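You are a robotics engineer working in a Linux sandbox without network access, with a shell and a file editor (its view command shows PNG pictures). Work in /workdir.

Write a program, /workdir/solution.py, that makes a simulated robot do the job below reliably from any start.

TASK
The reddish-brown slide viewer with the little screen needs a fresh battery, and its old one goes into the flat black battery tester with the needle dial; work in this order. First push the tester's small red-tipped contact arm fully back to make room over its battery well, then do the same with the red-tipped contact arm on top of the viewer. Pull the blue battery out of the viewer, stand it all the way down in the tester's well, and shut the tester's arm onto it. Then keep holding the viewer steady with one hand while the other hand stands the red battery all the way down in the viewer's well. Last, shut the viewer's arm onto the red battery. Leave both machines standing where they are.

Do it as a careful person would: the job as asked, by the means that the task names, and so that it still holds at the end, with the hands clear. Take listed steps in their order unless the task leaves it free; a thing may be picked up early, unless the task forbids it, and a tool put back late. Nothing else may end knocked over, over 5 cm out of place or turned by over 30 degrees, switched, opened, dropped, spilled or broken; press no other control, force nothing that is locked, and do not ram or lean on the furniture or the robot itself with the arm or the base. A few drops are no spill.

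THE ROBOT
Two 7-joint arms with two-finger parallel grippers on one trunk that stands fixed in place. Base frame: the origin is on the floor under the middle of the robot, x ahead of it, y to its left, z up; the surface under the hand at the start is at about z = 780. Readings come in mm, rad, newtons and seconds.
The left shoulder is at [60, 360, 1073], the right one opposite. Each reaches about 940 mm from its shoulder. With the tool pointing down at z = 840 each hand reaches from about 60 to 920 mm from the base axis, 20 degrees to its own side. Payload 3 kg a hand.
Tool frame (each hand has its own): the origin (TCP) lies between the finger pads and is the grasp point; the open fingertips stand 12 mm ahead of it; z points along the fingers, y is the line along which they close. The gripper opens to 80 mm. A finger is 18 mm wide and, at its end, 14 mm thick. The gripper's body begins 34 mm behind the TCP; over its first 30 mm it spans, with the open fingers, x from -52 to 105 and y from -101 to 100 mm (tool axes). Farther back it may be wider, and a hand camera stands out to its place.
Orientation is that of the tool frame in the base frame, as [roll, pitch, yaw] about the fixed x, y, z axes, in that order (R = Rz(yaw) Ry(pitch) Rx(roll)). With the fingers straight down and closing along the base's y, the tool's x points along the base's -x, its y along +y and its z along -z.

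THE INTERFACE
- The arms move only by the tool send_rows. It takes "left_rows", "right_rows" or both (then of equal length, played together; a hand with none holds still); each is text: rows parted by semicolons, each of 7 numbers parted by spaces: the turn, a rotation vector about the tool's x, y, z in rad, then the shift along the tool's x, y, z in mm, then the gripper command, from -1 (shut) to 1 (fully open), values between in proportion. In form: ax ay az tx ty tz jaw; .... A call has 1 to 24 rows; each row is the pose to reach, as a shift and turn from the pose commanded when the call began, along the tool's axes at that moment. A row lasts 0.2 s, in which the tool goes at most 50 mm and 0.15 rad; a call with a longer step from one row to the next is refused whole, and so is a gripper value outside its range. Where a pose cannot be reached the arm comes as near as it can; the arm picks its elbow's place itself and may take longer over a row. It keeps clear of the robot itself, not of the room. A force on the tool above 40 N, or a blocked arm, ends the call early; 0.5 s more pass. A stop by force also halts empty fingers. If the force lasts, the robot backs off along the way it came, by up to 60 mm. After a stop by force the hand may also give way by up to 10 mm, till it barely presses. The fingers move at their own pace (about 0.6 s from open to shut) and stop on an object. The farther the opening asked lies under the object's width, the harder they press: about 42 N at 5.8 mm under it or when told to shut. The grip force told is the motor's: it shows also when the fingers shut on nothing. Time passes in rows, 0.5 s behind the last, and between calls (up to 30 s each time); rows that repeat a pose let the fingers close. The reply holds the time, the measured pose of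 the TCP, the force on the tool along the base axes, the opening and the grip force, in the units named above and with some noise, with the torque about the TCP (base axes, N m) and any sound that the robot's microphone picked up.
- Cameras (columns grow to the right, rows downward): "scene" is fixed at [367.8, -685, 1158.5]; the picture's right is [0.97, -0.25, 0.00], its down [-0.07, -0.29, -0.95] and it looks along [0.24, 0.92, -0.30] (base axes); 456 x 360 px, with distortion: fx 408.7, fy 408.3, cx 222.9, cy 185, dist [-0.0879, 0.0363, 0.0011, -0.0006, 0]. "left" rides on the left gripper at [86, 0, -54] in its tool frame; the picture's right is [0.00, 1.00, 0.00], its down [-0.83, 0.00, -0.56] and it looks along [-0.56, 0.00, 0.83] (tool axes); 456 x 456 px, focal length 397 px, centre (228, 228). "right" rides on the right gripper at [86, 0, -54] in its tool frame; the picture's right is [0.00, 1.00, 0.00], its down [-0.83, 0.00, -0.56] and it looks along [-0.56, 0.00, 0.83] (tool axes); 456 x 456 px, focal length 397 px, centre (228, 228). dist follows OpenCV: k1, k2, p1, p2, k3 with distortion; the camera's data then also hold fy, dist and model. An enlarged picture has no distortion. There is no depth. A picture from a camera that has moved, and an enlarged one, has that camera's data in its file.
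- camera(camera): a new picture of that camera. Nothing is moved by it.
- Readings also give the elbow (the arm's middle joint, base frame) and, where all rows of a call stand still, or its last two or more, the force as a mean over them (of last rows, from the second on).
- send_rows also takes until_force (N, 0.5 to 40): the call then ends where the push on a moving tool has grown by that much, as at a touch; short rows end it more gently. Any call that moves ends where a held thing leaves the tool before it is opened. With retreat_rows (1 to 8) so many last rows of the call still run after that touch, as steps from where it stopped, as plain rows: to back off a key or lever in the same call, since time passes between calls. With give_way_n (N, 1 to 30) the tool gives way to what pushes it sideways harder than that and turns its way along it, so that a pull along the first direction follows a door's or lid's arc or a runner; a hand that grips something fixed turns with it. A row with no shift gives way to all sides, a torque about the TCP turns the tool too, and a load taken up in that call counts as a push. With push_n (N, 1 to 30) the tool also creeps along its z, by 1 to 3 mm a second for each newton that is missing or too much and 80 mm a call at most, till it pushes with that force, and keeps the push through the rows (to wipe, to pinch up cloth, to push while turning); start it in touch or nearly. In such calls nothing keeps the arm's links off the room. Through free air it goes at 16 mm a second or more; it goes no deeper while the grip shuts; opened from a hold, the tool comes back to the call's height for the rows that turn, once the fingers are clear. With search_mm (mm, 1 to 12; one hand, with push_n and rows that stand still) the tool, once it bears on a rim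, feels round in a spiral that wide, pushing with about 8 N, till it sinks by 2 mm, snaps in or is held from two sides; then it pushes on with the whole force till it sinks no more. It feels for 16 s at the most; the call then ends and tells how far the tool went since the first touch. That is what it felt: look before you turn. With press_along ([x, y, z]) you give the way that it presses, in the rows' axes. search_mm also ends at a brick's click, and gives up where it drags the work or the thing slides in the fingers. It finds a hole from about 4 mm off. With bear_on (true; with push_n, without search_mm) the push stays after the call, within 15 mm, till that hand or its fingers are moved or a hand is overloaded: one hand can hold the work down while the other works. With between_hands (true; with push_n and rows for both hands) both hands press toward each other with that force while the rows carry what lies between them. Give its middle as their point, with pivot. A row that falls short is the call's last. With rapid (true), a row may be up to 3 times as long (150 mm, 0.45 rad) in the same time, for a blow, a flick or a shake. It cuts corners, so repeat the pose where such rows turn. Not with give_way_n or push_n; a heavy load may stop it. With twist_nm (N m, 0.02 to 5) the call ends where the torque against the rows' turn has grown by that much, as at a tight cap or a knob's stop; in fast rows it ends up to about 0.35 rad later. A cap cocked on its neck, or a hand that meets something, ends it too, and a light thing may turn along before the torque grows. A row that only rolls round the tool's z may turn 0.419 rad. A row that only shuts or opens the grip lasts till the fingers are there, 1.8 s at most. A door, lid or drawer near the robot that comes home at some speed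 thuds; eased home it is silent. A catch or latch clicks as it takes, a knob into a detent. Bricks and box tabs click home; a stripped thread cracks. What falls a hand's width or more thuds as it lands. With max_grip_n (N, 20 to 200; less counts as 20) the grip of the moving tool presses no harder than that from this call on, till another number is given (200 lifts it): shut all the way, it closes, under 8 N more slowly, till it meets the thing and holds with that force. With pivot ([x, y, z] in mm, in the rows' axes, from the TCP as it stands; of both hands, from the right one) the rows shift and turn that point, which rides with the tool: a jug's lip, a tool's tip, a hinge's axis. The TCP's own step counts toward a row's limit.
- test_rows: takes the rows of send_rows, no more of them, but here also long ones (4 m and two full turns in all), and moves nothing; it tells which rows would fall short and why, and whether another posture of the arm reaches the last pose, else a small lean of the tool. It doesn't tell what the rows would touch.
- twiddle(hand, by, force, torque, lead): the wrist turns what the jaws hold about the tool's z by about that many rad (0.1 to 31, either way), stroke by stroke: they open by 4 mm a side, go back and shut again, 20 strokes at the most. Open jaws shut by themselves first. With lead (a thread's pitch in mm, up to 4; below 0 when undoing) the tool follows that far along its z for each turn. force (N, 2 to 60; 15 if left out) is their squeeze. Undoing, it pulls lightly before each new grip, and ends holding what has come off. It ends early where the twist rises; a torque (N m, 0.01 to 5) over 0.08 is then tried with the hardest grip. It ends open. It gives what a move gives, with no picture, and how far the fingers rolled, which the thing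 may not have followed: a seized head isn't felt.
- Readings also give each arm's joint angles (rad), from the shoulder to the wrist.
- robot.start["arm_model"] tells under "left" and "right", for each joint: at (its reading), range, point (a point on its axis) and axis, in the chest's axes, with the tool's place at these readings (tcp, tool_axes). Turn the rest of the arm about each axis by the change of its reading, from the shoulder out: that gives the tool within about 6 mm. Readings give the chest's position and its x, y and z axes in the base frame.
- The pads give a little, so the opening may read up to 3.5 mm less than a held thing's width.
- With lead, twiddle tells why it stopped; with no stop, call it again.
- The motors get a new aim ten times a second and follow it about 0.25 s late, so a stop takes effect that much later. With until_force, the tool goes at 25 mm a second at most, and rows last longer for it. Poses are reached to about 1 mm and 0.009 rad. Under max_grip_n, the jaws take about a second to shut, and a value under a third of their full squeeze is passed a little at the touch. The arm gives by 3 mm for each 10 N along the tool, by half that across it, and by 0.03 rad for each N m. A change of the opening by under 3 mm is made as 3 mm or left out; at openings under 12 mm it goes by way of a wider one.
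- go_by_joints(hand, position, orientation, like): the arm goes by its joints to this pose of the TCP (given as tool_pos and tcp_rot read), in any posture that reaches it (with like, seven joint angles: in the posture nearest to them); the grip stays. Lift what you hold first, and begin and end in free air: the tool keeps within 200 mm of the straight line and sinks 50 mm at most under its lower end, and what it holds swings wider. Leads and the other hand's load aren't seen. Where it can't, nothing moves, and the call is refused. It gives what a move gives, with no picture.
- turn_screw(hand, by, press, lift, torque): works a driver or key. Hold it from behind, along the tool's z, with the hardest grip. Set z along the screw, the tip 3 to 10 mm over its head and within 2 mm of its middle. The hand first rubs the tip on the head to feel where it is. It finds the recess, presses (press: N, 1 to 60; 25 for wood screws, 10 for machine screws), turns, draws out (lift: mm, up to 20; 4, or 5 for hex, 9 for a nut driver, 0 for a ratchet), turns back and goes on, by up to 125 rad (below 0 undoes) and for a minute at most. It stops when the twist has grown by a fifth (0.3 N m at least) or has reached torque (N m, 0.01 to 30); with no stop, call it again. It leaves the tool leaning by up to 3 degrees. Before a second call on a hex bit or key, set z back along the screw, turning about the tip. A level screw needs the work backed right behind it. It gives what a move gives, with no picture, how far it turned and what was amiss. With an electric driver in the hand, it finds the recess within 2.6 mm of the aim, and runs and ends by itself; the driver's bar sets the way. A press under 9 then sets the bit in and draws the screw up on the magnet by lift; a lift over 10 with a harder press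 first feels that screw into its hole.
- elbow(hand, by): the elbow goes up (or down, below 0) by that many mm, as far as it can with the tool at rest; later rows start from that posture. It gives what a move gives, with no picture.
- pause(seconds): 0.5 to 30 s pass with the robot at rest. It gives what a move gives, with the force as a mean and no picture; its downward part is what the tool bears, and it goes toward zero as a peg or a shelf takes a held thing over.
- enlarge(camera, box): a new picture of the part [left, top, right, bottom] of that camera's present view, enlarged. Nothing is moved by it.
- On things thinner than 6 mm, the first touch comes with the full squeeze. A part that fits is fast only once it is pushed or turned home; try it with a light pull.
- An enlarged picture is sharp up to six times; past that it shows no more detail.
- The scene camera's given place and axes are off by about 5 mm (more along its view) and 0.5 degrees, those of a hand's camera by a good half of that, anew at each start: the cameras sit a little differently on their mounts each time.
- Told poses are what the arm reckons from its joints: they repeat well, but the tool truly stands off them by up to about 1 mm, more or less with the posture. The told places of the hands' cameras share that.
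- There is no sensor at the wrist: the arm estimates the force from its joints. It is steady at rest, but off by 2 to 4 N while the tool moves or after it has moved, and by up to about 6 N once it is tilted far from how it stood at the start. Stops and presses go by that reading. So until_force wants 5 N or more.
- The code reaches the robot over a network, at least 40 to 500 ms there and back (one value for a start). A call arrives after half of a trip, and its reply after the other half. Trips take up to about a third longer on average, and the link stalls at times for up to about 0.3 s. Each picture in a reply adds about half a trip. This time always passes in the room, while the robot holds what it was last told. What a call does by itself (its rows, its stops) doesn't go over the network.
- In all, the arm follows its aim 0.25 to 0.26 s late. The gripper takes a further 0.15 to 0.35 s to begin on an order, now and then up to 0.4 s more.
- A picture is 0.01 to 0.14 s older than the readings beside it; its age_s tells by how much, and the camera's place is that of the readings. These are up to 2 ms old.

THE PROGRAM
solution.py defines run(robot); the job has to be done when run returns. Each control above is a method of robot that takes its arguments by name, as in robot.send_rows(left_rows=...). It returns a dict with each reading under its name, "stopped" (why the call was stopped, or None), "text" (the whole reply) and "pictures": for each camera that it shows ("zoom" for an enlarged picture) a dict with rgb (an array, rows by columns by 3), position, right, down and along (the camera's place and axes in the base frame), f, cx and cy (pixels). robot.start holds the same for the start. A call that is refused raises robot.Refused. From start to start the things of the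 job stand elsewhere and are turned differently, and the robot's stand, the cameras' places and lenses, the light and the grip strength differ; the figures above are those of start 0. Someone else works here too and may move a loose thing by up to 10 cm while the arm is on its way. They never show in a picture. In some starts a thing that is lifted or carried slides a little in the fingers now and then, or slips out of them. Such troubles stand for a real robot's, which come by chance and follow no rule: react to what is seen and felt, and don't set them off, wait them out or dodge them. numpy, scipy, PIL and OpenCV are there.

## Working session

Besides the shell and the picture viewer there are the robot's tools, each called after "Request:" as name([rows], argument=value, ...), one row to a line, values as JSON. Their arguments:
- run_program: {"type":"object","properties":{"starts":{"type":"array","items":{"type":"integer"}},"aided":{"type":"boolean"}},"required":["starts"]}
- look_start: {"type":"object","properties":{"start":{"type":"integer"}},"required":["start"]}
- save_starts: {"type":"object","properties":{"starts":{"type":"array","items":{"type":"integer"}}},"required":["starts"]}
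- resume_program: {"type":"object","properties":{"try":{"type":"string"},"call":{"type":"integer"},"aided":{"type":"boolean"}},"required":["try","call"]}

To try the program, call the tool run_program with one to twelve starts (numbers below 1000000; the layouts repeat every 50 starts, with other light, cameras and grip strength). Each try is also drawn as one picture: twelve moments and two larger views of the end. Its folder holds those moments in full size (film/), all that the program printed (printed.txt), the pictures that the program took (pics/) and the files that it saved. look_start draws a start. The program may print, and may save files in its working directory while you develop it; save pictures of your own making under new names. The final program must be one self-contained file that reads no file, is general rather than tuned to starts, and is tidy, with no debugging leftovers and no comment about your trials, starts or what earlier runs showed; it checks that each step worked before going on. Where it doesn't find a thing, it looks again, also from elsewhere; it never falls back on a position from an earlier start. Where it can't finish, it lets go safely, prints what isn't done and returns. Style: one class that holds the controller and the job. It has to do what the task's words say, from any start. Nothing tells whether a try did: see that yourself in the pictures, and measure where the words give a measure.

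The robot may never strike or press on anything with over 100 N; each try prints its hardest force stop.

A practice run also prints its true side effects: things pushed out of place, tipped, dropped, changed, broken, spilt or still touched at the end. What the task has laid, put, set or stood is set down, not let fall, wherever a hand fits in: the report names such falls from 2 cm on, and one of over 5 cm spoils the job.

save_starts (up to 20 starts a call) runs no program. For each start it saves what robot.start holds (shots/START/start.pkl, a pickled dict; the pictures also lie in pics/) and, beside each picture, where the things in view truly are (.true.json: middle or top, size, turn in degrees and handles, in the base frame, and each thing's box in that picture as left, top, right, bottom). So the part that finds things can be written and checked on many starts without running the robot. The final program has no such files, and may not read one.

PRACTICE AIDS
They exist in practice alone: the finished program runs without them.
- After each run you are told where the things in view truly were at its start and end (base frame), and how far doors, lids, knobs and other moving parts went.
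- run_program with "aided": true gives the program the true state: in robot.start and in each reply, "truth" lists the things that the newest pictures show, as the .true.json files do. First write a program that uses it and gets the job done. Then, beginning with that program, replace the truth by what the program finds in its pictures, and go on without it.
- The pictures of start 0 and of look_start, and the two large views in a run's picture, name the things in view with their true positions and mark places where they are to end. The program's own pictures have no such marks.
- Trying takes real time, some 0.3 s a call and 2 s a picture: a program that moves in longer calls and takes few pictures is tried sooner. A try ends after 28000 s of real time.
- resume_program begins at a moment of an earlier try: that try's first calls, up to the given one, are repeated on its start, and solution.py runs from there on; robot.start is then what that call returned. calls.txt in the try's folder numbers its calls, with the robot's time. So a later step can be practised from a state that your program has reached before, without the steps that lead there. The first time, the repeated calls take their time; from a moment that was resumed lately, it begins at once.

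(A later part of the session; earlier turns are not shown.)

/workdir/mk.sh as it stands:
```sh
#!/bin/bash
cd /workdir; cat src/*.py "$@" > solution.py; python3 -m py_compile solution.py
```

Request:
run_program(starts=[100,101,102,105,110,112,118,119,120,122,124,127], aided=true)

```text
start 100: the program ran to its end; ended at 239 s after 139 calls; force stops 0; side effects: none; picture: runs/027_start100/film.png
truly, at the start (base frame, mm): tester contact arm middle [627.0, 90.0, 846.0], turned to -0.0 degrees (shut 0.0, open 100.0); viewer contact arm middle [630.0, -76.0, 877.0], turned to 1.8 degrees (shut 0.0, open 100.0); battery middle [637.0, -78.0, 850.0], turned 69.0 degrees; tester well top [635.0, 90.0, 795.0], turned -90.0 degrees; slide viewer middle [636.0, -34.0, 827.0], turned -111.0 degrees; battery middle [545.0, -213.0, 805.0], turned -114.0 degrees; test key middle [610.0, 152.0, 824.0], slid to -0.0 (shut 0.0, open 4.0); viewer switch middle [574.0, -51.0, 816.0], turned to 0.0 degrees (shut 0.0, open 60.0); battery tester middle [630.0, 130.0, 812.0], turned -90.0 degrees; rechargeable battery middle [850.0, -390.0, 805.0], turned -71.0 degrees; rechargeable battery middle [850.0, -435.0, 805.0], turned -180.0 degrees; battery middle [850.0, -480.0, 805.0], turned -157.0 degrees
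truly, at the end (base frame, mm): tester contact arm middle [631.0, 89.0, 847.0], turned to 1.5 degrees (shut 0.0, open 100.0); viewer contact arm middle [632.0, -72.0, 877.0], turned to 1.4 degrees (shut 0.0, open 100.0); battery middle [638.0, 90.0, 820.0], turned 99.0 degrees; tester well top [639.0, 89.0, 795.0], turned -88.0 degrees; slide viewer middle [638.0, -30.0, 827.0], turned -111.0 degrees; battery middle [639.0, -75.0, 850.0], turned 38.0 degrees; viewer battery well top [639.0, -75.0, 825.0], turned -111.0 degrees
truly, parts that move: tester contact arm turns from 0 (shut) to 100 (open) degrees: -0 at the start, -0 to 100 on the way, 1.5 at the end; viewer contact arm turns from 0 (shut) to 100 (open) degrees: 1.8 at the start, 1.2 to 100 on the way, 1.4 at the end; test key slides from 0 (shut) to 4 (open) mm: -0 at the start, -0 to -0 on the way, -0 at the end; viewer switch turns from 0 (shut) to 60 (open) degrees: 0 at the start, 0 to 0 on the way, 0 at the end; tare key slides from 0 (shut) to 4 (open) mm: -0 at the start, -0 to -0 on the way, -0 at the end

start 101: the program ran to its end; ended at 302 s after 151 calls; force stops 0; side effects: none; picture: runs/027_start101/film.png
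truly, at the start (base frame, mm): tester contact arm middle [577.0, 140.0, 846.0], turned to -0.0 degrees (shut 0.0, open 100.0); viewer contact arm middle [437.0, -305.0, 877.0], turned to 1.8 degrees (shut 0.0, open 100.0); battery middle [440.0, -312.0, 850.0], turned 25.0 degrees; tester well top [585.0, 140.0, 795.0], turned -90.0 degrees; slide viewer middle [470.0, -279.0, 827.0], turned -155.0 degrees; battery middle [530.0, -10.0, 805.0], turned 102.0 degrees; viewer battery well top [440.0, -312.0, 825.0], turned -155.0 degrees; viewer switch middle [412.0, -249.0, 816.0], turned to 0.0 degrees (shut 0.0, open 60.0); stamp pad middle [550.0, 550.0, 787.0], turned 90.0 degrees; tare key middle [702.0, 486.0, 805.0], slid to -0.0 (shut 0.0, open 4.0); rechargeable battery middle [800.0, -340.0, 805.0], turned -71.0 degrees; rechargeable battery middle [800.0, -385.0, 805.0], turned -180.0 degrees
truly, at the end (base frame, mm): tester contact arm middle [578.0, 142.0, 847.0], turned to 1.4 degrees (shut 0.0, open 100.0); viewer contact arm middle [437.0, -308.0, 877.0], turned to 1.5 degrees (shut 0.0, open 100.0); battery middle [585.0, 141.0, 820.0], turned 76.0 degrees; tester well top [585.0, 142.0, 795.0], turned -90.0 degrees; slide viewer middle [469.0, -281.0, 827.0], turned -153.0 degrees; battery middle [440.0, -314.0, 850.0], turned -84.0 degrees; viewer battery well top [440.0, -315.0, 825.0], turned -153.0 degrees; viewer switch middle [411.0, -252.0, 816.0], turned to 0.0 degrees (shut 0.0, open 60.0); stamp pad middle [550.0, 550.0, 787.0], turned 90.0 degrees; test key middle [560.0, 204.0, 824.0], slid to -0.0 (shut 0.0, open 4.0); tare key middle [702.0, 486.0, 805.0], slid to -0.0 (shut 0.0, open 4.0); battery tester middle [580.0, 182.0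, 812.0], turned -90.0 degrees
truly, parts that move: tester contact arm turns from 0 (shut) to 100 (open) degrees: -0 at the start, -0 to 100 on the way, 1.4 at the end; viewer contact arm turns from 0 (shut) to 100 (open) degrees: 1.8 at the start, 1.2 to 100 on the way, 1.5 at the end; viewer switch turns from 0 (shut) to 60 (open) degrees: 0 at the start, 0 to 0 on the way, 0 at the end; tare key slides from 0 (shut) to 4 (open) mm: -0 at the start, -0 to -0 on the way, -0 at the end; test key slides from 0 (shut) to 4 (open) mm: -0 at the start, -0 to -0 on the way, -0 at the end

start 102: the program ran to its end; ended at 229 s after 130 calls; force stops 0; side effects: none; picture: runs/027_start102/film.png
truly, at the start (base frame, mm): tester contact arm middle [577.0, 90.0, 846.0], turned to -0.0 degrees (shut 0.0, open 100.0); viewer contact arm middle [647.0, -357.0, 877.0], turned to 1.8 degrees (shut 0.0, open 100.0); battery middle [654.0, -360.0, 850.0], turned 64.0 degrees; tester well top [585.0, 90.0, 795.0], turned -90.0 degrees; slide viewer middle [656.0, -316.0, 827.0], turned -116.0 degrees; battery middle [682.0, -108.0, 805.0], turned 170.0 degrees; viewer battery well top [654.0, -360.0, 825.0], turned -116.0 degrees; viewer switch middle [593.0, -329.0, 816.0], turned to 0.0 degrees (shut 0.0, open 60.0); stamp pad middle [550.0, 500.0, 787.0], turned 90.0 degrees; rechargeable battery middle [800.0, -390.0, 805.0], turned -71.0 degrees; rechargeable battery middle [800.0, -435.0, 805.0], turned -180.0 degrees; battery middle [800.0, -480.0, 805.0], turned -157.0 degrees; tare key middle [702.0, 436.0, 805.0], slid to -0.0 (shut 0.0, open 4.0); staple strip middle [865.0, -350.0, 783.0], turned -76.0 degrees; staple strip middle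 [865.0, -315.0, 783.0], turned -83.0 degrees; coin saucer middle [770.0, -610.0, 789.0], turned 90.0 degrees
truly, at the end (base frame, mm): tester contact arm middle [578.0, 91.0, 847.0], turned to 1.5 degrees (shut 0.0, open 100.0); viewer contact arm middle [649.0, -354.0, 877.0], turned to 1.4 degrees (shut 0.0, open 100.0); battery middle [585.0, 92.0, 820.0], turned 94.0 degrees; tester well top [585.0, 91.0, 795.0], turned -90.0 degrees; slide viewer middle [657.0, -313.0, 827.0], turned -115.0 degrees; battery middle [655.0, -357.0, 850.0], turned 169.0 degrees; viewer battery well top [656.0, -357.0, 825.0], turned -115.0 degrees; stamp pad middle [550.0, 500.0, 787.0], turned 90.0 degrees; viewer switch middle [594.0, -326.0, 816.0], turned to 0.0 degrees (shut 0.0, open 60.0); tare key middle [702.0, 436.0, 805.0], slid to -0.0 (shut 0.0, open 4.0); test key middle [560.0, 153.0, 824.0], slid to -0.0 (shut 0.0, open 4.0)
truly, parts that move: tester contact arm turns from 0 (shut) to 100 (open) degrees: -0 at the start, -0 to 100 on the way, 1.5 at the end; viewer contact arm turns from 0 (shut) to 100 (open) degrees: 1.8 at the start, 1.1 to 100 on the way, 1.4 at the end; viewer switch turns from 0 (shut) to 60 (open) degrees: 0 at the start, 0 to 0 on the way, 0 at the end; tare key slides from 0 (shut) to 4 (open) mm: -0 at the start, -0 to -0 on the way, -0 at the end; test key slides from 0 (shut) to 4 (open) mm: -0 at the start, -0 to -0 on the way, -0 at the end; desk stapler lever turns from 0 (shut) to 36 (open) degrees: -0 at the start, -0 to -0 on the way, -0 at the end; coin counter switch slides from 0 (shut) to 25 (open) mm: 0 at the start, 0 to 0 on the way, 0 at the end; number wheel turns from 0 (shut) to 270 (open) degrees: 0 at the start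, 0 to 0 on the way, 0 at the end

start 105: the program ran to its end; ended at 265 s after 154 calls; force stops 0; side effects: none; picture: runs/027_start105/film.png
truly, at the start (base frame, mm): tester contact arm middle [577.0, 140.0, 846.0], turned to -0.0 degrees (shut 0.0, open 100.0); viewer contact arm middle [636.0, -277.0, 877.0], turned to 1.8 degrees (shut 0.0, open 100.0); battery middle [633.0, -284.0, 850.0], turned -28.0 degrees; tester well top [585.0, 140.0, 795.0], turned -90.0 degrees; slide viewer middle [677.0, -288.0, 827.0], turned 152.0 degrees; battery middle [487.0, -114.0, 805.0], turned 86.0 degrees; viewer battery well top [633.0, -284.0, 825.0], turned 152.0 degrees; test key middle [560.0, 202.0, 824.0], slid to -0.0 (shut 0.0, open 4.0); battery tester middle [580.0, 180.0, 812.0], turned -90.0 degrees; old statement middle [722.0, 160.0, 780.0], turned -92.0 degrees; rechargeable battery middle [800.0, -340.0, 805.0], turned -71.0 degrees; rechargeable battery middle [800.0, -385.0, 805.0], turned -180.0 degrees; book plate middle [722.0, 335.0, 780.0], turned -88.0 degrees; battery middle [800.0, -430.0, 805.0], turned -157.0 degrees
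truly, at the end (base frame, mm): tester contact arm middle [578.0, 141.0, 847.0], turned to 1.5 degrees (shut 0.0, open 100.0); viewer contact arm middle [637.0, -277.0, 877.0], turned to 1.5 degrees (shut 0.0, open 100.0); battery middle [586.0, 142.0, 820.0], turned 49.0 degrees; tester well top [586.0, 141.0, 795.0], turned -90.0 degrees; slide viewer middle [678.0, -288.0, 827.0], turned 152.0 degrees; battery middle [633.0, -284.0, 850.0], turned -135.0 degrees; viewer battery well top [633.0, -284.0, 825.0], turned 152.0 degrees; stamp pad middle [550.0, 550.0, 787.0], turned 90.0 degrees; test key middle [561.0, 203.0, 824.0], slid to -0.0 (shut 0.0, open 4.0); battery tester middle [581.0, 181.0, 812.0], turned -90.0 degrees
truly, parts that move: tester contact arm turns from 0 (shut) to 100 (open) degrees: -0 at the start, -0 to 100 on the way, 1.5 at the end; viewer contact arm turns from 0 (shut) to 100 (open) degrees: 1.8 at the start, 1.3 to 100 on the way, 1.5 at the end; test key slides from 0 (shut) to 4 (open) mm: -0 at the start, -0 to -0 on the way, -0 at the end; viewer switch turns from 0 (shut) to 60 (open) degrees: 0 at the start, 0 to 0 on the way, 0 at the end; tare key slides from 0 (shut) to 4 (open) mm: -0 at the start, -0 to -0 on the way, -0 at the end; sorting table middle drawer slides from 0 (shut) to 288 (open) mm: 0 at the start, 0 to 0 on the way, 0 at the end

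start 110: the program ran to its end; ended at 240 s after 134 calls; force stops 0; side effects: none; picture: runs/027_start110/film.png
truly, at the start (base frame, mm): tester contact arm middle [577.0, 140.0, 846.0], turned to -0.0 degrees (shut 0.0, open 100.0); viewer contact arm middle [424.0, -199.0, 877.0], turned to 1.8 degrees (shut 0.0, open 100.0); battery middle [417.0, -203.0, 850.0], turned -58.0 degrees; tester well top [585.0, 140.0, 795.0], turned -90.0 degrees; slide viewer middle [454.0, -229.0, 827.0], turned 122.0 degrees; battery middle [462.0, 255.0, 805.0], turned 9.0 degrees; viewer battery well top [417.0, -203.0, 825.0], turned 122.0 degrees; viewer switch middle [477.0, -168.0, 816.0], turned to 0.0 degrees (shut 0.0, open 60.0); test key middle [560.0, 202.0, 824.0], slid to -0.0 (shut 0.0, open 4.0); battery tester middle [580.0, 180.0, 812.0], turned -90.0 degrees; rechargeable battery middle [800.0, -340.0, 805.0], turned -71.0 degrees; old statement middle [722.0, 160.0, 780.0], turned -92.0 degrees; rechargeable battery middle [800.0, -385.0, 805.0], turned -180.0 degrees; battery middle [800.0, -430.0, 805.0], turned -157.0 degrees; book plate middle [722.0, 335.0, 780.0], turned -88.0 degrees; staple strip middle [865.0, -265.0, 783.0], turned -83.0 degrees
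truly, at the end (base frame, mm): tester contact arm middle [579.0, 140.0, 847.0], turned to 1.5 degrees (shut 0.0, open 100.0); viewer contact arm middle [422.0, -200.0, 877.0], turned to 1.4 degrees (shut 0.0, open 100.0); battery middle [586.0, 141.0, 820.0], turned 70.0 degrees; tester well top [586.0, 140.0, 795.0], turned -89.0 degrees; slide viewer middle [453.0, -229.0, 827.0], turned 123.0 degrees; battery middle [416.0, -204.0, 850.0], turned 31.0 degrees; viewer battery well top [416.0, -204.0, 825.0], turned 123.0 degrees; viewer switch middle [474.0, -168.0, 816.0], turned to 0.0 degrees (shut 0.0, open 60.0); test key middle [561.0, 202.0, 824.0], slid to -0.0 (shut 0.0, open 4.0); battery tester middle [581.0, 180.0, 812.0], turned -89.0 degrees
truly, parts that move: tester contact arm turns from 0 (shut) to 100 (open) degrees: -0 at the start, -0 to 100 on the way, 1.5 at the end; viewer contact arm turns from 0 (shut) to 100 (open) degrees: 1.8 at the start, 1 to 100 on the way, 1.4 at the end; viewer switch turns from 0 (shut) to 60 (open) degrees: 0 at the start, 0 to 0 on the way, 0 at the end; test key slides from 0 (shut) to 4 (open) mm: -0 at the start, -0 to -0 on the way, -0 at the end; tare key slides from 0 (shut) to 4 (open) mm: -0 at the start, -0 to -0 on the way, -0 at the end; sorting table middle drawer slides from 0 (shut) to 288 (open) mm: 0 at the start, 0 to 0 on the way, 0 at the end

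start 112: the program ran to its end; ended at 252 s after 134 calls; force stops 0; side effects: none; picture: runs/027_start112/film.png
truly, at the start (base frame, mm): tester contact arm middle [577.0, 240.0, 846.0], turned to -0.0 degrees (shut 0.0, open 100.0); viewer contact arm middle [683.0, -168.0, 877.0], turned to 1.8 degrees (shut 0.0, open 100.0); battery middle [679.0, -161.0, 850.0], turned -145.0 degrees; tester well top [585.0, 240.0, 795.0], turned -90.0 degrees; slide viewer middle [655.0, -199.0, 827.0], turned 35.0 degrees; battery middle [684.0, 126.0, 805.0], turned -61.0 degrees; viewer battery well top [678.0, -161.0, 825.0], turned 35.0 degrees; viewer switch middle [716.0, -219.0, 816.0], turned to 0.0 degrees (shut 0.0, open 60.0); test key middle [560.0, 302.0, 824.0], slid to -0.0 (shut 0.0, open 4.0); battery tester middle [580.0, 280.0, 812.0], turned -90.0 degrees; old statement middle [722.0, 260.0, 780.0], turned -92.0 degrees; rechargeable battery middle [800.0, -285.0, 805.0], turned -180.0 degrees; battery middle [800.0, -330.0, 805.0], turned -157.0 degrees; rechargeable battery middle [800.0, -240.0, 805.0], turned -71.0 degrees; coin saucer middle [770.0, -460.0, 789.0], turned 90.0 degrees; seed envelope middle [850.0, 260.0, 780.0], turned -89.0 degrees
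truly, at the end (base frame, mm): tester contact arm middle [578.0, 240.0, 847.0], turned to 1.6 degrees (shut 0.0, open 100.0); viewer contact arm middle [682.0, -165.0, 877.0], turned to 1.3 degrees (shut 0.0, open 100.0); battery middle [585.0, 240.0, 820.0], turned 62.0 degrees; tester well top [585.0, 240.0, 795.0], turned -90.0 degrees; slide viewer middle [655.0, -197.0, 827.0], turned 36.0 degrees; battery middle [679.0, -159.0, 850.0], turned 54.0 degrees; viewer battery well top [677.0, -159.0, 825.0], turned 36.0 degrees; test key middle [560.0, 302.0, 824.0], slid to -0.0 (shut 0.0, open 4.0); battery tester middle [580.0, 280.0, 812.0], turned -90.0 degrees
truly, parts that move: tester contact arm turns from 0 (shut) to 100 (open) degrees: -0 at the start, -0 to 100 on the way, 1.6 at the end; viewer contact arm turns from 0 (shut) to 100 (open) degrees: 1.8 at the start, 1.1 to 100 on the way, 1.3 at the end; viewer switch turns from 0 (shut) to 60 (open) degrees: 0 at the start, 0 to 0 on the way, 0 at the end; test key slides from 0 (shut) to 4 (open) mm: -0 at the start, -0 to -0 on the way, -0 at the end; tare key slides from 0 (shut) to 4 (open) mm: -0 at the start, -0 to -0 on the way, -0 at the end; seal press lever turns from 0 (shut) to 36 (open) degrees: -0 at the start, -0 to -0 on the way, -0 at the end

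start 118: the program ran to its end; ended at 231 s after 136 calls; force stops 0; side effects: none; picture: runs/027_start118/film.png
truly, at the start (base frame, mm): tester contact arm middle [577.0, 90.0, 846.0], turned to -0.0 degrees (shut 0.0, open 100.0); viewer contact arm middle [596.0, -379.0, 877.0], turned to 1.8 degrees (shut 0.0, open 100.0); battery middle [600.0, -373.0, 850.0], turned 149.0 degrees; tester well top [585.0, 90.0, 795.0], turned -90.0 degrees; slide viewer middle [556.0, -366.0, 827.0], turned -31.0 degrees; battery middle [479.0, -193.0, 805.0], turned -30.0 degrees; viewer battery well top [600.0, -372.0, 825.0], turned -31.0 degrees; test key middle [560.0, 152.0, 824.0], slid to -0.0 (shut 0.0, open 4.0); viewer switch middle [562.0, -430.0, 816.0], turned to 0.0 degrees (shut 0.0, open 60.0); battery tester middle [580.0, 130.0, 812.0], turned -90.0 degrees; old statement middle [722.0, 110.0, 780.0], turned -92.0 degrees; book plate middle [722.0, 285.0, 780.0], turned -88.0 degrees; rechargeable battery middle [800.0, -435.0, 805.0], turned -180.0 degrees; battery middle [800.0, -480.0, 805.0], turned -157.0 degrees; rechargeable battery middle [800.0, -390.0, 805.0], turned -71.0 degrees; coin saucer middle [770.0, -610.0, 789.0], turned 90.0 degrees
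truly, at the end (base frame, mm): tester contact arm middle [577.0, 95.0, 847.0], turned to 1.4 degrees (shut 0.0, open 100.0); viewer contact arm middle [594.0, -376.0, 877.0], turned to 1.4 degrees (shut 0.0, open 100.0); battery middle [585.0, 95.0, 820.0], turned 84.0 degrees; tester well top [585.0, 95.0, 795.0], turned -91.0 degrees; slide viewer middle [554.0, -363.0, 827.0], turned -31.0 degrees; battery middle [599.0, -368.0, 850.0], turned -159.0 degrees; viewer battery well top [598.0, -369.0, 825.0], turned -31.0 degrees; viewer switch middle [561.0, -427.0, 816.0], turned to 0.0 degrees (shut 0.0, open 60.0); test key middle [561.0, 157.0, 824.0], slid to -0.0 (shut 0.0, open 4.0)
truly, parts that move: tester contact arm turns from 0 (shut) to 100 (open) degrees: -0 at the start, -0 to 100 on the way, 1.4 at the end; viewer contact arm turns from 0 (shut) to 100 (open) degrees: 1.8 at the start, 1.3 to 100 on the way, 1.4 at the end; test key slides from 0 (shut) to 4 (open) mm: -0 at the start, -0 to -0 on the way, -0 at the end; viewer switch turns from 0 (shut) to 60 (open) degrees: 0 at the start, 0 to 0 on the way, 0 at the end; tare key slides from 0 (shut) to 4 (open) mm: -0 at the start, -0 to -0 on the way, -0 at the end; coin counter zero key slides from 0 (shut) to 4 (open) mm: -0 at the start, -0 to -0 on the way, -0 at the end

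start 119: the program ran to its end; ended at 260 s after 137 calls; force stops 0; side effects: none; picture: runs/027_start119/film.png
truly, at the start (base frame, mm): tester contact arm middle [577.0, 140.0, 846.0], turned to -0.0 degrees (shut 0.0, open 100.0); viewer contact arm middle [802.0, -140.0, 877.0], turned to 1.8 degrees (shut 0.0, open 100.0); battery middle [809.0, -139.0, 850.0], turned 97.0 degrees; tester well top [585.0, 140.0, 795.0], turned -90.0 degrees; slide viewer middle [787.0, -101.0, 827.0], turned -83.0 degrees; battery middle [484.0, 183.0, 805.0], turned -19.0 degrees; viewer battery well top [809.0, -139.0, 825.0], turned -83.0 degrees; test key middle [560.0, 202.0, 824.0], slid to -0.0 (shut 0.0, open 4.0); battery tester middle [580.0, 180.0, 812.0], turned -90.0 degrees; viewer switch middle [741.0, -146.0, 816.0], turned to 0.0 degrees (shut 0.0, open 60.0); rechargeable battery middle [800.0, -340.0, 805.0], turned -71.0 degrees; old statement middle [722.0, 160.0, 780.0], turned -92.0 degrees; rechargeable battery middle [800.0, -385.0, 805.0], turned -180.0 degrees; book plate middle [722.0, 335.0, 780.0], turned -88.0 degrees; battery middle [800.0, -430.0, 805.0], turned -157.0 degrees; staple strip middle [865.0, -230.0, 783.0], turned -90.0 degrees
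truly, at the end (base frame, mm): tester contact arm middle [578.0, 140.0, 847.0], turned to 1.5 degrees (shut 0.0, open 100.0); viewer contact arm middle [803.0, -139.0, 877.0], turned to 1.5 degrees (shut 0.0, open 100.0); battery middle [586.0, 141.0, 820.0], turned 103.0 degrees; tester well top [586.0, 140.0, 795.0], turned -90.0 degrees; slide viewer middle [788.0, -99.0, 827.0], turned -83.0 degrees; battery middle [811.0, -138.0, 850.0], turned 144.0 degrees; viewer battery well top [810.0, -138.0, 825.0], turned -83.0 degrees; stamp pad middle [550.0, 550.0, 787.0], turned 90.0 degrees; tare key middle [702.0, 486.0, 805.0], slid to -0.0 (shut 0.0, open 4.0); battery tester middle [581.0, 180.0, 812.0], turned -90.0 degrees
truly, parts that move: tester contact arm turns from 0 (shut) to 100 (open) degrees: -0 at the start, -0 to 100 on the way, 1.5 at the end; viewer contact arm turns from 0 (shut) to 100 (open) degrees: 1.8 at the start, 1.3 to 100 on the way, 1.5 at the end; test key slides from 0 (shut) to 4 (open) mm: -0 at the start, -0 to -0 on the way, -0 at the end; viewer switch turns from 0 (shut) to 60 (open) degrees: 0 at the start, 0 to 0 on the way, 0 at the end; tare key slides from 0 (shut) to 4 (open) mm: -0 at the start, -0 to -0 on the way, -0 at the end; desk stapler lever turns from 0 (shut) to 36 (open) degrees: -0 at the start, -0 to -0 on the way, -0 at the end; seal press lever turns from 0 (shut) to 36 (open) degrees: -0 at the start, -0 to -0 on the way, -0 at the end; number wheel turns from 0 (shut) to 270 (open) degrees: 0 at the start, 0 to 0 on the way, 0 at the end

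start 120: the program ran to its end; ended at 295 s after 138 calls; force stops 0; side effects: none; picture: runs/027_start120/film.png
truly, at the start (base frame, mm): tester contact arm middle [577.0, 140.0, 846.0], turned to -0.0 degrees (shut 0.0, open 100.0); viewer contact arm middle [777.0, -36.0, 877.0], turned to 1.8 degrees (shut 0.0, open 100.0); battery middle [785.0, -36.0, 850.0], turned 86.0 degrees; tester well top [585.0, 140.0, 795.0], turned -90.0 degrees; slide viewer middle [770.0, 6.0, 827.0], turned -94.0 degrees; battery middle [417.0, 13.0, 805.0], turned 158.0 degrees; viewer battery well top [785.0, -36.0, 825.0], turned -94.0 degrees; test key middle [560.0, 202.0, 824.0], slid to -0.0 (shut 0.0, open 4.0); battery tester middle [580.0, 180.0, 812.0], turned -90.0 degrees; old statement middle [722.0, 160.0, 780.0], turned -92.0 degrees; book plate middle [722.0, 335.0, 780.0], turned -88.0 degrees; viewer switch middle [716.0, -29.0, 816.0], turned to 0.0 degrees (shut 0.0, open 60.0); tare key middle [702.0, 486.0, 805.0], slid to -0.0 (shut 0.0, open 4.0); seed envelope middle [850.0, 160.0, 780.0], turned -89.0 degrees; record card middle [850.0, 335.0, 780.0], turned -90.0 degrees; stamp pad middle [550.0, 550.0, 787.0], turned 90.0 degrees
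truly, at the end (base frame, mm): tester contact arm middle [578.0, 141.0, 847.0], turned to 1.5 degrees (shut 0.0, open 100.0); viewer contact arm middle [778.0, -34.0, 877.0], turned to 1.8 degrees (shut 0.0, open 100.0); battery middle [586.0, 141.0, 820.0], turned 87.0 degrees; tester well top [586.0, 141.0, 795.0], turned -89.0 degrees; slide viewer middle [771.0, 7.0, 827.0], turned -94.0 degrees; battery middle [787.0, -35.0, 850.0], turned -74.0 degrees; viewer battery well top [785.0, -35.0, 825.0], turned -94.0 degrees; stamp pad middle [550.0, 550.0, 787.0], turned 90.0 degrees; test key middle [560.0, 203.0, 824.0], slid to -0.0 (shut 0.0, open 4.0); tare key middle [702.0, 486.0, 805.0], slid to -0.0 (shut 0.0, open 4.0); battery tester middle [580.0, 181.0, 812.0], turned -89.0 degrees
truly, parts that move: tester contact arm turns from 0 (shut) to 100 (open) degrees: -0 at the start, -0 to 100 on the way, 1.5 at the end; viewer contact arm turns from 0 (shut) to 100 (open) degrees: 1.8 at the start, 1.3 to 100 on the way, 1.8 at the end; test key slides from 0 (shut) to 4 (open) mm: -0 at the start, -0 to -0 on the way, -0 at the end; viewer switch turns from 0 (shut) to 60 (open) degrees: 0 at the start, 0 to 0 on the way, 0 at the end; tare key slides from 0 (shut) to 4 (open) mm: -0 at the start, -0 to -0 on the way, -0 at the end; seal press lever turns from 0 (shut) to 36 (open) degrees: -0 at the start, -0 to -0 on the way, -0 at the end

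start 122: the program ran to its end; ended at 259 s after 144 calls; force stops 0; side effects: none; picture: runs/027_start122/film.png
truly, at the start (base frame, mm): tester contact arm middle [577.0, 140.0, 846.0], turned to -0.0 degrees (shut 0.0, open 100.0); viewer contact arm middle [719.0, -138.0, 877.0], turned to 1.8 degrees (shut 0.0, open 100.0); battery middle [711.0, -140.0, 850.0], turned -76.0 degrees; tester well top [585.0, 140.0, 795.0], turned -90.0 degrees; slide viewer middle [739.0, -176.0, 827.0], turned 104.0 degrees; battery middle [630.0, 63.0, 805.0], turned 3.0 degrees; viewer battery well top [711.0, -140.0, 825.0], turned 104.0 degrees; test key middle [560.0, 202.0, 824.0], slid to -0.0 (shut 0.0, open 4.0); battery tester middle [580.0, 180.0, 812.0], turned -90.0 degrees; old statement middle [722.0, 160.0, 780.0], turned -92.0 degrees; book plate middle [722.0, 335.0, 780.0], turned -88.0 degrees; seed envelope middle [850.0, 160.0, 780.0], turned -89.0 degrees; record card middle [850.0, 335.0, 780.0], turned -90.0 degrees; rechargeable battery middle [800.0, -340.0, 805.0], turned -71.0 degrees; viewer switch middle [779.0, -125.0, 816.0], turned to 0.0 degrees (shut 0.0, open 60.0); rechargeable battery middle [800.0, -385.0, 805.0], turned -180.0 degrees
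truly, at the end (base frame, mm): tester contact arm middle [578.0, 140.0, 847.0], turned to 1.4 degrees (shut 0.0, open 100.0); viewer contact arm middle [718.0, -139.0, 877.0], turned to 1.5 degrees (shut 0.0, open 100.0); battery middle [585.0, 141.0, 820.0], turned 78.0 degrees; tester well top [585.0, 140.0, 795.0], turned -90.0 degrees; slide viewer middle [738.0, -176.0, 827.0], turned 105.0 degrees; battery middle [710.0, -141.0, 850.0], turned 51.0 degrees; test key middle [560.0, 202.0, 824.0], slid to -0.0 (shut 0.0, open 4.0); battery tester middle [580.0, 180.0, 812.0], turned -90.0 degrees
truly, parts that move: tester contact arm turns from 0 (shut) to 100 (open) degrees: -0 at the start, -0 to 100 on the way, 1.4 at the end; viewer contact arm turns from 0 (shut) to 100 (open) degrees: 1.8 at the start, 1.2 to 100 on the way, 1.5 at the end; test key slides from 0 (shut) to 4 (open) mm: -0 at the start, -0 to -0 on the way, -0 at the end; viewer switch turns from 0 (shut) to 60 (open) degrees: 0 at the start, 0 to 0 on the way, 0 at the end; tare key slides from 0 (shut) to 4 (open) mm: -0 at the start, -0 to -0 on the way, -0 at the end; sorting table middle drawer slides from 0 (shut) to 288 (open) mm: 0 at the start, 0 to 0 on the way, 0 at the end; desk stapler lever turns from 0 (shut) to 36 (open) degrees: -0 at the start, -0 to -0 on the way, -0 at the end; number wheel turns from 0 (shut) to 270 (open) degrees: 0 at the start, 0 to 0 on the way, 0 at the end

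start 124: the program ran to its end; ended at 267 s after 146 calls; force stops 0; side effects: none; picture: runs/027_start124/film.png
truly, at the start (base frame, mm): tester contact arm middle [577.0, 140.0, 846.0], turned to -0.0 degrees (shut 0.0, open 100.0); viewer contact arm middle [730.0, -144.0, 877.0], turned to 1.8 degrees (shut 0.0, open 100.0); battery middle [725.0, -150.0, 850.0], turned -41.0 degrees; tester well top [585.0, 140.0, 795.0], turned -90.0 degrees; slide viewer middle [767.0, -164.0, 827.0], turned 139.0 degrees; battery middle [425.0, 1.0, 805.0], turned -7.0 degrees; viewer battery well top [725.0, -150.0, 825.0], turned 139.0 degrees; test key middle [560.0, 202.0, 824.0], slid to -0.0 (shut 0.0, open 4.0); battery tester middle [580.0, 180.0, 812.0], turned -90.0 degrees; rechargeable battery middle [800.0, -340.0, 805.0], turned -71.0 degrees; old statement middle [722.0, 160.0, 780.0], turned -92.0 degrees; rechargeable battery middle [800.0, -385.0, 805.0], turned -180.0 degrees; battery middle [800.0, -430.0, 805.0], turned -157.0 degrees; staple strip middle [865.0, -265.0, 783.0], turned -83.0 degrees; staple strip middle [865.0, -230.0, 783.0], turned -90.0 degrees; book plate middle [722.0, 335.0, 780.0], turned -88.0 degrees
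truly, at the end (base frame, mm): tester contact arm middle [578.0, 140.0, 847.0], turned to 1.5 degrees (shut 0.0, open 100.0); viewer contact arm middle [732.0, -146.0, 877.0], turned to 1.7 degrees (shut 0.0, open 100.0); battery middle [586.0, 140.0, 820.0], turned 77.0 degrees; tester well top [586.0, 140.0, 795.0], turned -90.0 degrees; slide viewer middle [769.0, -166.0, 827.0], turned 138.0 degrees; battery middle [726.0, -153.0, 850.0], turned 5.0 degrees; viewer battery well top [727.0, -152.0, 825.0], turned 138.0 degrees; stamp pad middle [550.0, 550.0, 787.0], turned 90.0 degrees; tare key middle [702.0, 486.0, 805.0], slid to -0.0 (shut 0.0, open 4.0); battery tester middle [580.0, 180.0, 812.0], turned -90.0 degrees
truly, parts that move: tester contact arm turns from 0 (shut) to 100 (open) degrees: -0 at the start, -0 to 100 on the way, 1.5 at the end; viewer contact arm turns from 0 (shut) to 100 (open) degrees: 1.8 at the start, 1.3 to 100 on the way, 1.7 at the end; test key slides from 0 (shut) to 4 (open) mm: -0 at the start, -0 to -0 on the way, -0 at the end; viewer switch turns from 0 (shut) to 60 (open) degrees: 0 at the start, 0 to 0 on the way, 0 at the end; tare key slides from 0 (shut) to 4 (open) mm: -0 at the start, -0 to -0 on the way, -0 at the end; desk stapler lever turns from 0 (shut) to 36 (open) degrees: -0 at the start, -0 to -0 on the way, -0 at the end; number wheel turns from 0 (shut) to 270 (open) degrees: 0 at the start, 0 to 0 on the way, 0 at the end; coin counter switch slides from 0 (shut) to 25 (open) mm: 0 at the start, 0 to 0 on the way, 0 at the end

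start 127: the program ran to its end; ended at 238 s after 132 calls; force stops 0; side effects: none; picture: runs/027_start127/film.png
truly, at the start (base frame, mm): tester contact arm middle [577.0, 90.0, 846.0], turned to -0.0 degrees (shut 0.0, open 100.0); viewer contact arm middle [586.0, -265.0, 877.0], turned to 1.8 degrees (shut 0.0, open 100.0); battery middle [586.0, -273.0, 850.0], turned 0.0 degrees; tester well top [585.0, 90.0, 795.0], turned -90.0 degrees; slide viewer middle [627.0, -255.0, 827.0], turned 180.0 degrees; battery middle [431.0, 189.0, 805.0], turned -149.0 degrees; viewer battery well top [586.0, -273.0, 825.0], turned 180.0 degrees; viewer switch middle [588.0, -204.0, 816.0], turned to 0.0 degrees (shut 0.0, open 60.0); test key middle [560.0, 152.0, 824.0], slid to -0.0 (shut 0.0, open 4.0); battery tester middle [580.0, 130.0, 812.0], turned -90.0 degrees; old statement middle [722.0, 110.0, 780.0], turned -92.0 degrees; rechargeable battery middle [800.0, -390.0, 805.0], turned -71.0 degrees; rechargeable battery middle [800.0, -435.0, 805.0], turned -180.0 degrees; battery middle [800.0, -480.0, 805.0], turned -157.0 degrees; book plate middle [722.0, 285.0, 780.0], turned -88.0 degrees; seed envelope middle [850.0, 110.0, 780.0], turned -89.0 degrees
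truly, at the end (base frame, mm): viewer contact arm middle [586.0, -266.0, 877.0], turned to 1.4 degrees (shut 0.0, open 100.0); slide viewer middle [627.0, -256.0, 827.0], turned -180.0 degrees; battery middle [586.0, -274.0, 850.0], turned 86.0 degrees; viewer battery well top [586.0, -273.0, 825.0], turned -180.0 degrees; stamp pad middle [550.0, 500.0, 787.0], turned 90.0 degrees; viewer switch middle [588.0, -205.0, 816.0], turned to 0.0 degrees (shut 0.0, open 60.0)
truly, parts that move: tester contact arm turns from 0 (shut) to 100 (open) degrees: -0 at the start, -0 to 100 on the way, 1.3 at the end; viewer contact arm turns from 0 (shut) to 100 (open) degrees: 1.8 at the start, 1.1 to 100 on the way, 1.4 at the end; viewer switch turns from 0 (shut) to 60 (open) degrees: 0 at the start, 0 to 0 on the way, 0 at the end; test key slides from 0 (shut) to 4 (open) mm: -0 at the start, -0 to -0 on the way, -0 at the end; tare key slides from 0 (shut) to 4 (open) mm: -0 at the start, -0 to -0 on the way, -0 at the end
```

```bash
cd /workdir && export OMP_NUM_THREADS=1 && python3 dev/summ.py 027 12 | grep -v "SHORT lower"
```

```text
027_start100 ['235', '492', '138'] {'overlook': 1, 'find_cell': 2, 'face': 5, 'hold': 5, 'pick': 2} 
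      175 363 101 = sight_loose #29 red [544.5 -213.3 805.3 0.000 0.000] -> fit(68 0.00 [537.0 -207.3 805.3 0.000 0.000]) ERR 10.0 79.7 0.3 tilt 0.0 TRUE 0
      177 366 103 = sight_in_well #30 red viewer -> fit(36 0.03 [638.2 -76.1 849.9 0.000 0.000]) ERR 0.2 -166.1 29.9 tilt 0.0 TRUE 0
027_start101 ['298', '582', '150'] {'overlook': 2, 'face': 5, 'hold': 6} 
027_start102 ['224', '467', '128'] {'overlook': 2, 'face': 5, 'hold': 5} 
027_start105 ['256', '527', '150'] {'find_cell': 2, 'overlook': 1, 'face': 5, 'hold': 6, 'pick': 2} 
027_start110 ['236', '481', '133'] {'overlook': 3, 'face': 5, 'hold': 5} 
027_start112 ['243', '496', '130'] {'overlook': 2, 'face': 4, 'hold': 4} 
027_start118 ['226', '469', '134'] {'overlook': 1, 'face': 5, 'hold': 5} 
027_start119 ['257', '583', '136'] {'find_cell': 2, 'face': 5, 'hold': 5, 'pick': 2} 
      106 204 55 SHORT hold [-0.082 0.807 -4.507] F [0.0, 1.3, 6.7]
      189 403 99 = sight_loose #27 red [483.4 182.5 805.7 0.000 0.000] -> fit(68 0.00 [495.4 194.5 805.7 0.000 0.000]) ERR 16.4 -85.5 0.7 tilt 0.0 TRUE 0
027_start120 ['287', '589', '136'] {'overlook': 2, 'face': 5, 'hold': 5} 
      248 501 117 = sight_load #34 red -> fit(42 0.62 [782.4 -34.3 883.5 2.908 0.071]) ERR -3.6 0.7 -3.5 tilt 4.0 TRUE 0
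027_start122 ['256', '528', '143'] {'face': 5, 'hold': 6} 
027_start124 ['264', '546', '145'] {'find_cell': 2, 'overlook': 2, 'face': 5, 'hold': 5, 'pick': 2} 
      109 226 59 SHORT hold [-0.902 0.370 -4.029] F [-0.4, -2.3, 2.4]
      190 393 103 = sight_loose #30 red [425.9 0.762 805.2 0.000 0.000] -> fit(65 0.07 [415.5 -11.0 805.2 0.000 0.000]) ERR -36.5 32.0 0.2 tilt 0.0 TRUE 0
027_start127 ['235', '480', '131'] {'overlook': 2, 'face': 5, 'hold': 5} 
sight_arm tester open    12 shown 28.00/33.00/35.00 share 0.80/0.84/0.98 | -0.20/0.15/0.40 | 0.00/0.00/0.00 start101
sight_arm tester shut    12 shown 36.00/36.00/36.00 share 0.67/0.82/1.00 | -0.40/0.15/0.80 | 0.00/0.00/0.00 start100
sight_arm viewer open    12 shown 28.00/32.50/34.00 share 0.52/0.81/0.94 | -0.10/0.35/1.20 | 0.00/0.00/0.00 start112
sight_arm viewer shut    12 shown 31.00/35.50/36.00 share 0.63/0.89/1.00 | -0.50/0.00/0.80 | 0.00/0.00/0.00 start120
sight_in_well            25 shown 22.00/28.00/40.00 share 0.03/0.63/0.82 | 0.22/0.85/166.10 | -0.40/0.00/29.90 start100
sight_load blue          24 shown 19.00/56.00/62.00 share 0.45/0.70/0.90 | 0.22/1.30/3.09 | -1.80/-0.15/1.30 start120
sight_load red           26 shown 22.00/56.00/59.00 share 0.49/0.76/0.91 | 0.45/1.10/3.67 | -3.50/-0.45/1.80 start112
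sight_loose              45 shown 17.00/68.00/68.00 share 0.00/0.80/1.00 | 0.14/1.08/87.06 | -0.60/0.20/0.90 start100
sight_machine tester    108 shown 52.00/114.00/161.00 share 0.86/0.97/1.00 | 0.14/1.28/2.82 | -0.80/-0.00/1.00 start120
sight_machine viewer    107 shown 19.00/58.00/99.00 share 0.80/0.95/1.00 | 0.14/1.12/4.30 | -0.70/-0.10/0.30 start127
```

```bash
cd /workdir && grep -h "sight_in_well.*blue tester" runs/027_start127/log.txt runs/024_start81/log.txt | cut -c1-170; ./mk.sh && grep -nE "truth|pickle|open\(|import |log\(" solution.py; wc -l solution.py; md5sum solution.py; python3 -m pyflakes solution.py 2>&1 | head
```

```text
  144  300  78   = sight_in_well #23 blue tester -> fit(28 0.62 [584.5 89.5 819.8 0.000 0.000]) ERR 0.5 -0.5 -0.2 tilt 0.0 TRUE 0
  124  234  69   = sight_in_well #19 blue tester -> fit(0 0.00 [581.6 190.3 820.1 0.000 0.000]) ERR -124.4 158.3 15.1 tilt 0.0 TRUE 0
  176  333  96   = sight_in_well #24 blue tester -> fit(36 0.60 [585.8 191.7 820.3 0.000 0.000]) ERR 0.8 0.7 0.3 tilt 0.0 TRUE 0
7:import cv2
8:import numpy as np
9:from scipy.ndimage import gaussian_filter1d
10:from scipy.spatial.transform import Rotation
725:        return dict(hand=hand, rgb=rgb, logs=np.log(rgb + 10), place=place, centres=centres[apart], radii=radii[apart],
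986:            hand = self.is_open(name) and not self.loaded[name] and self.face(name, 0.2)
1008:                if self.is_open(name) and not self.loaded[name] and self.in_well(view, colour, name):
1076:    def is_open(self, name):
1245:            if not self.is_open(name):
1300 solution.py
c268abb2668c2cb0483e3f93323c0ba9  solution.py
python3.13: No module named pyflakes
```

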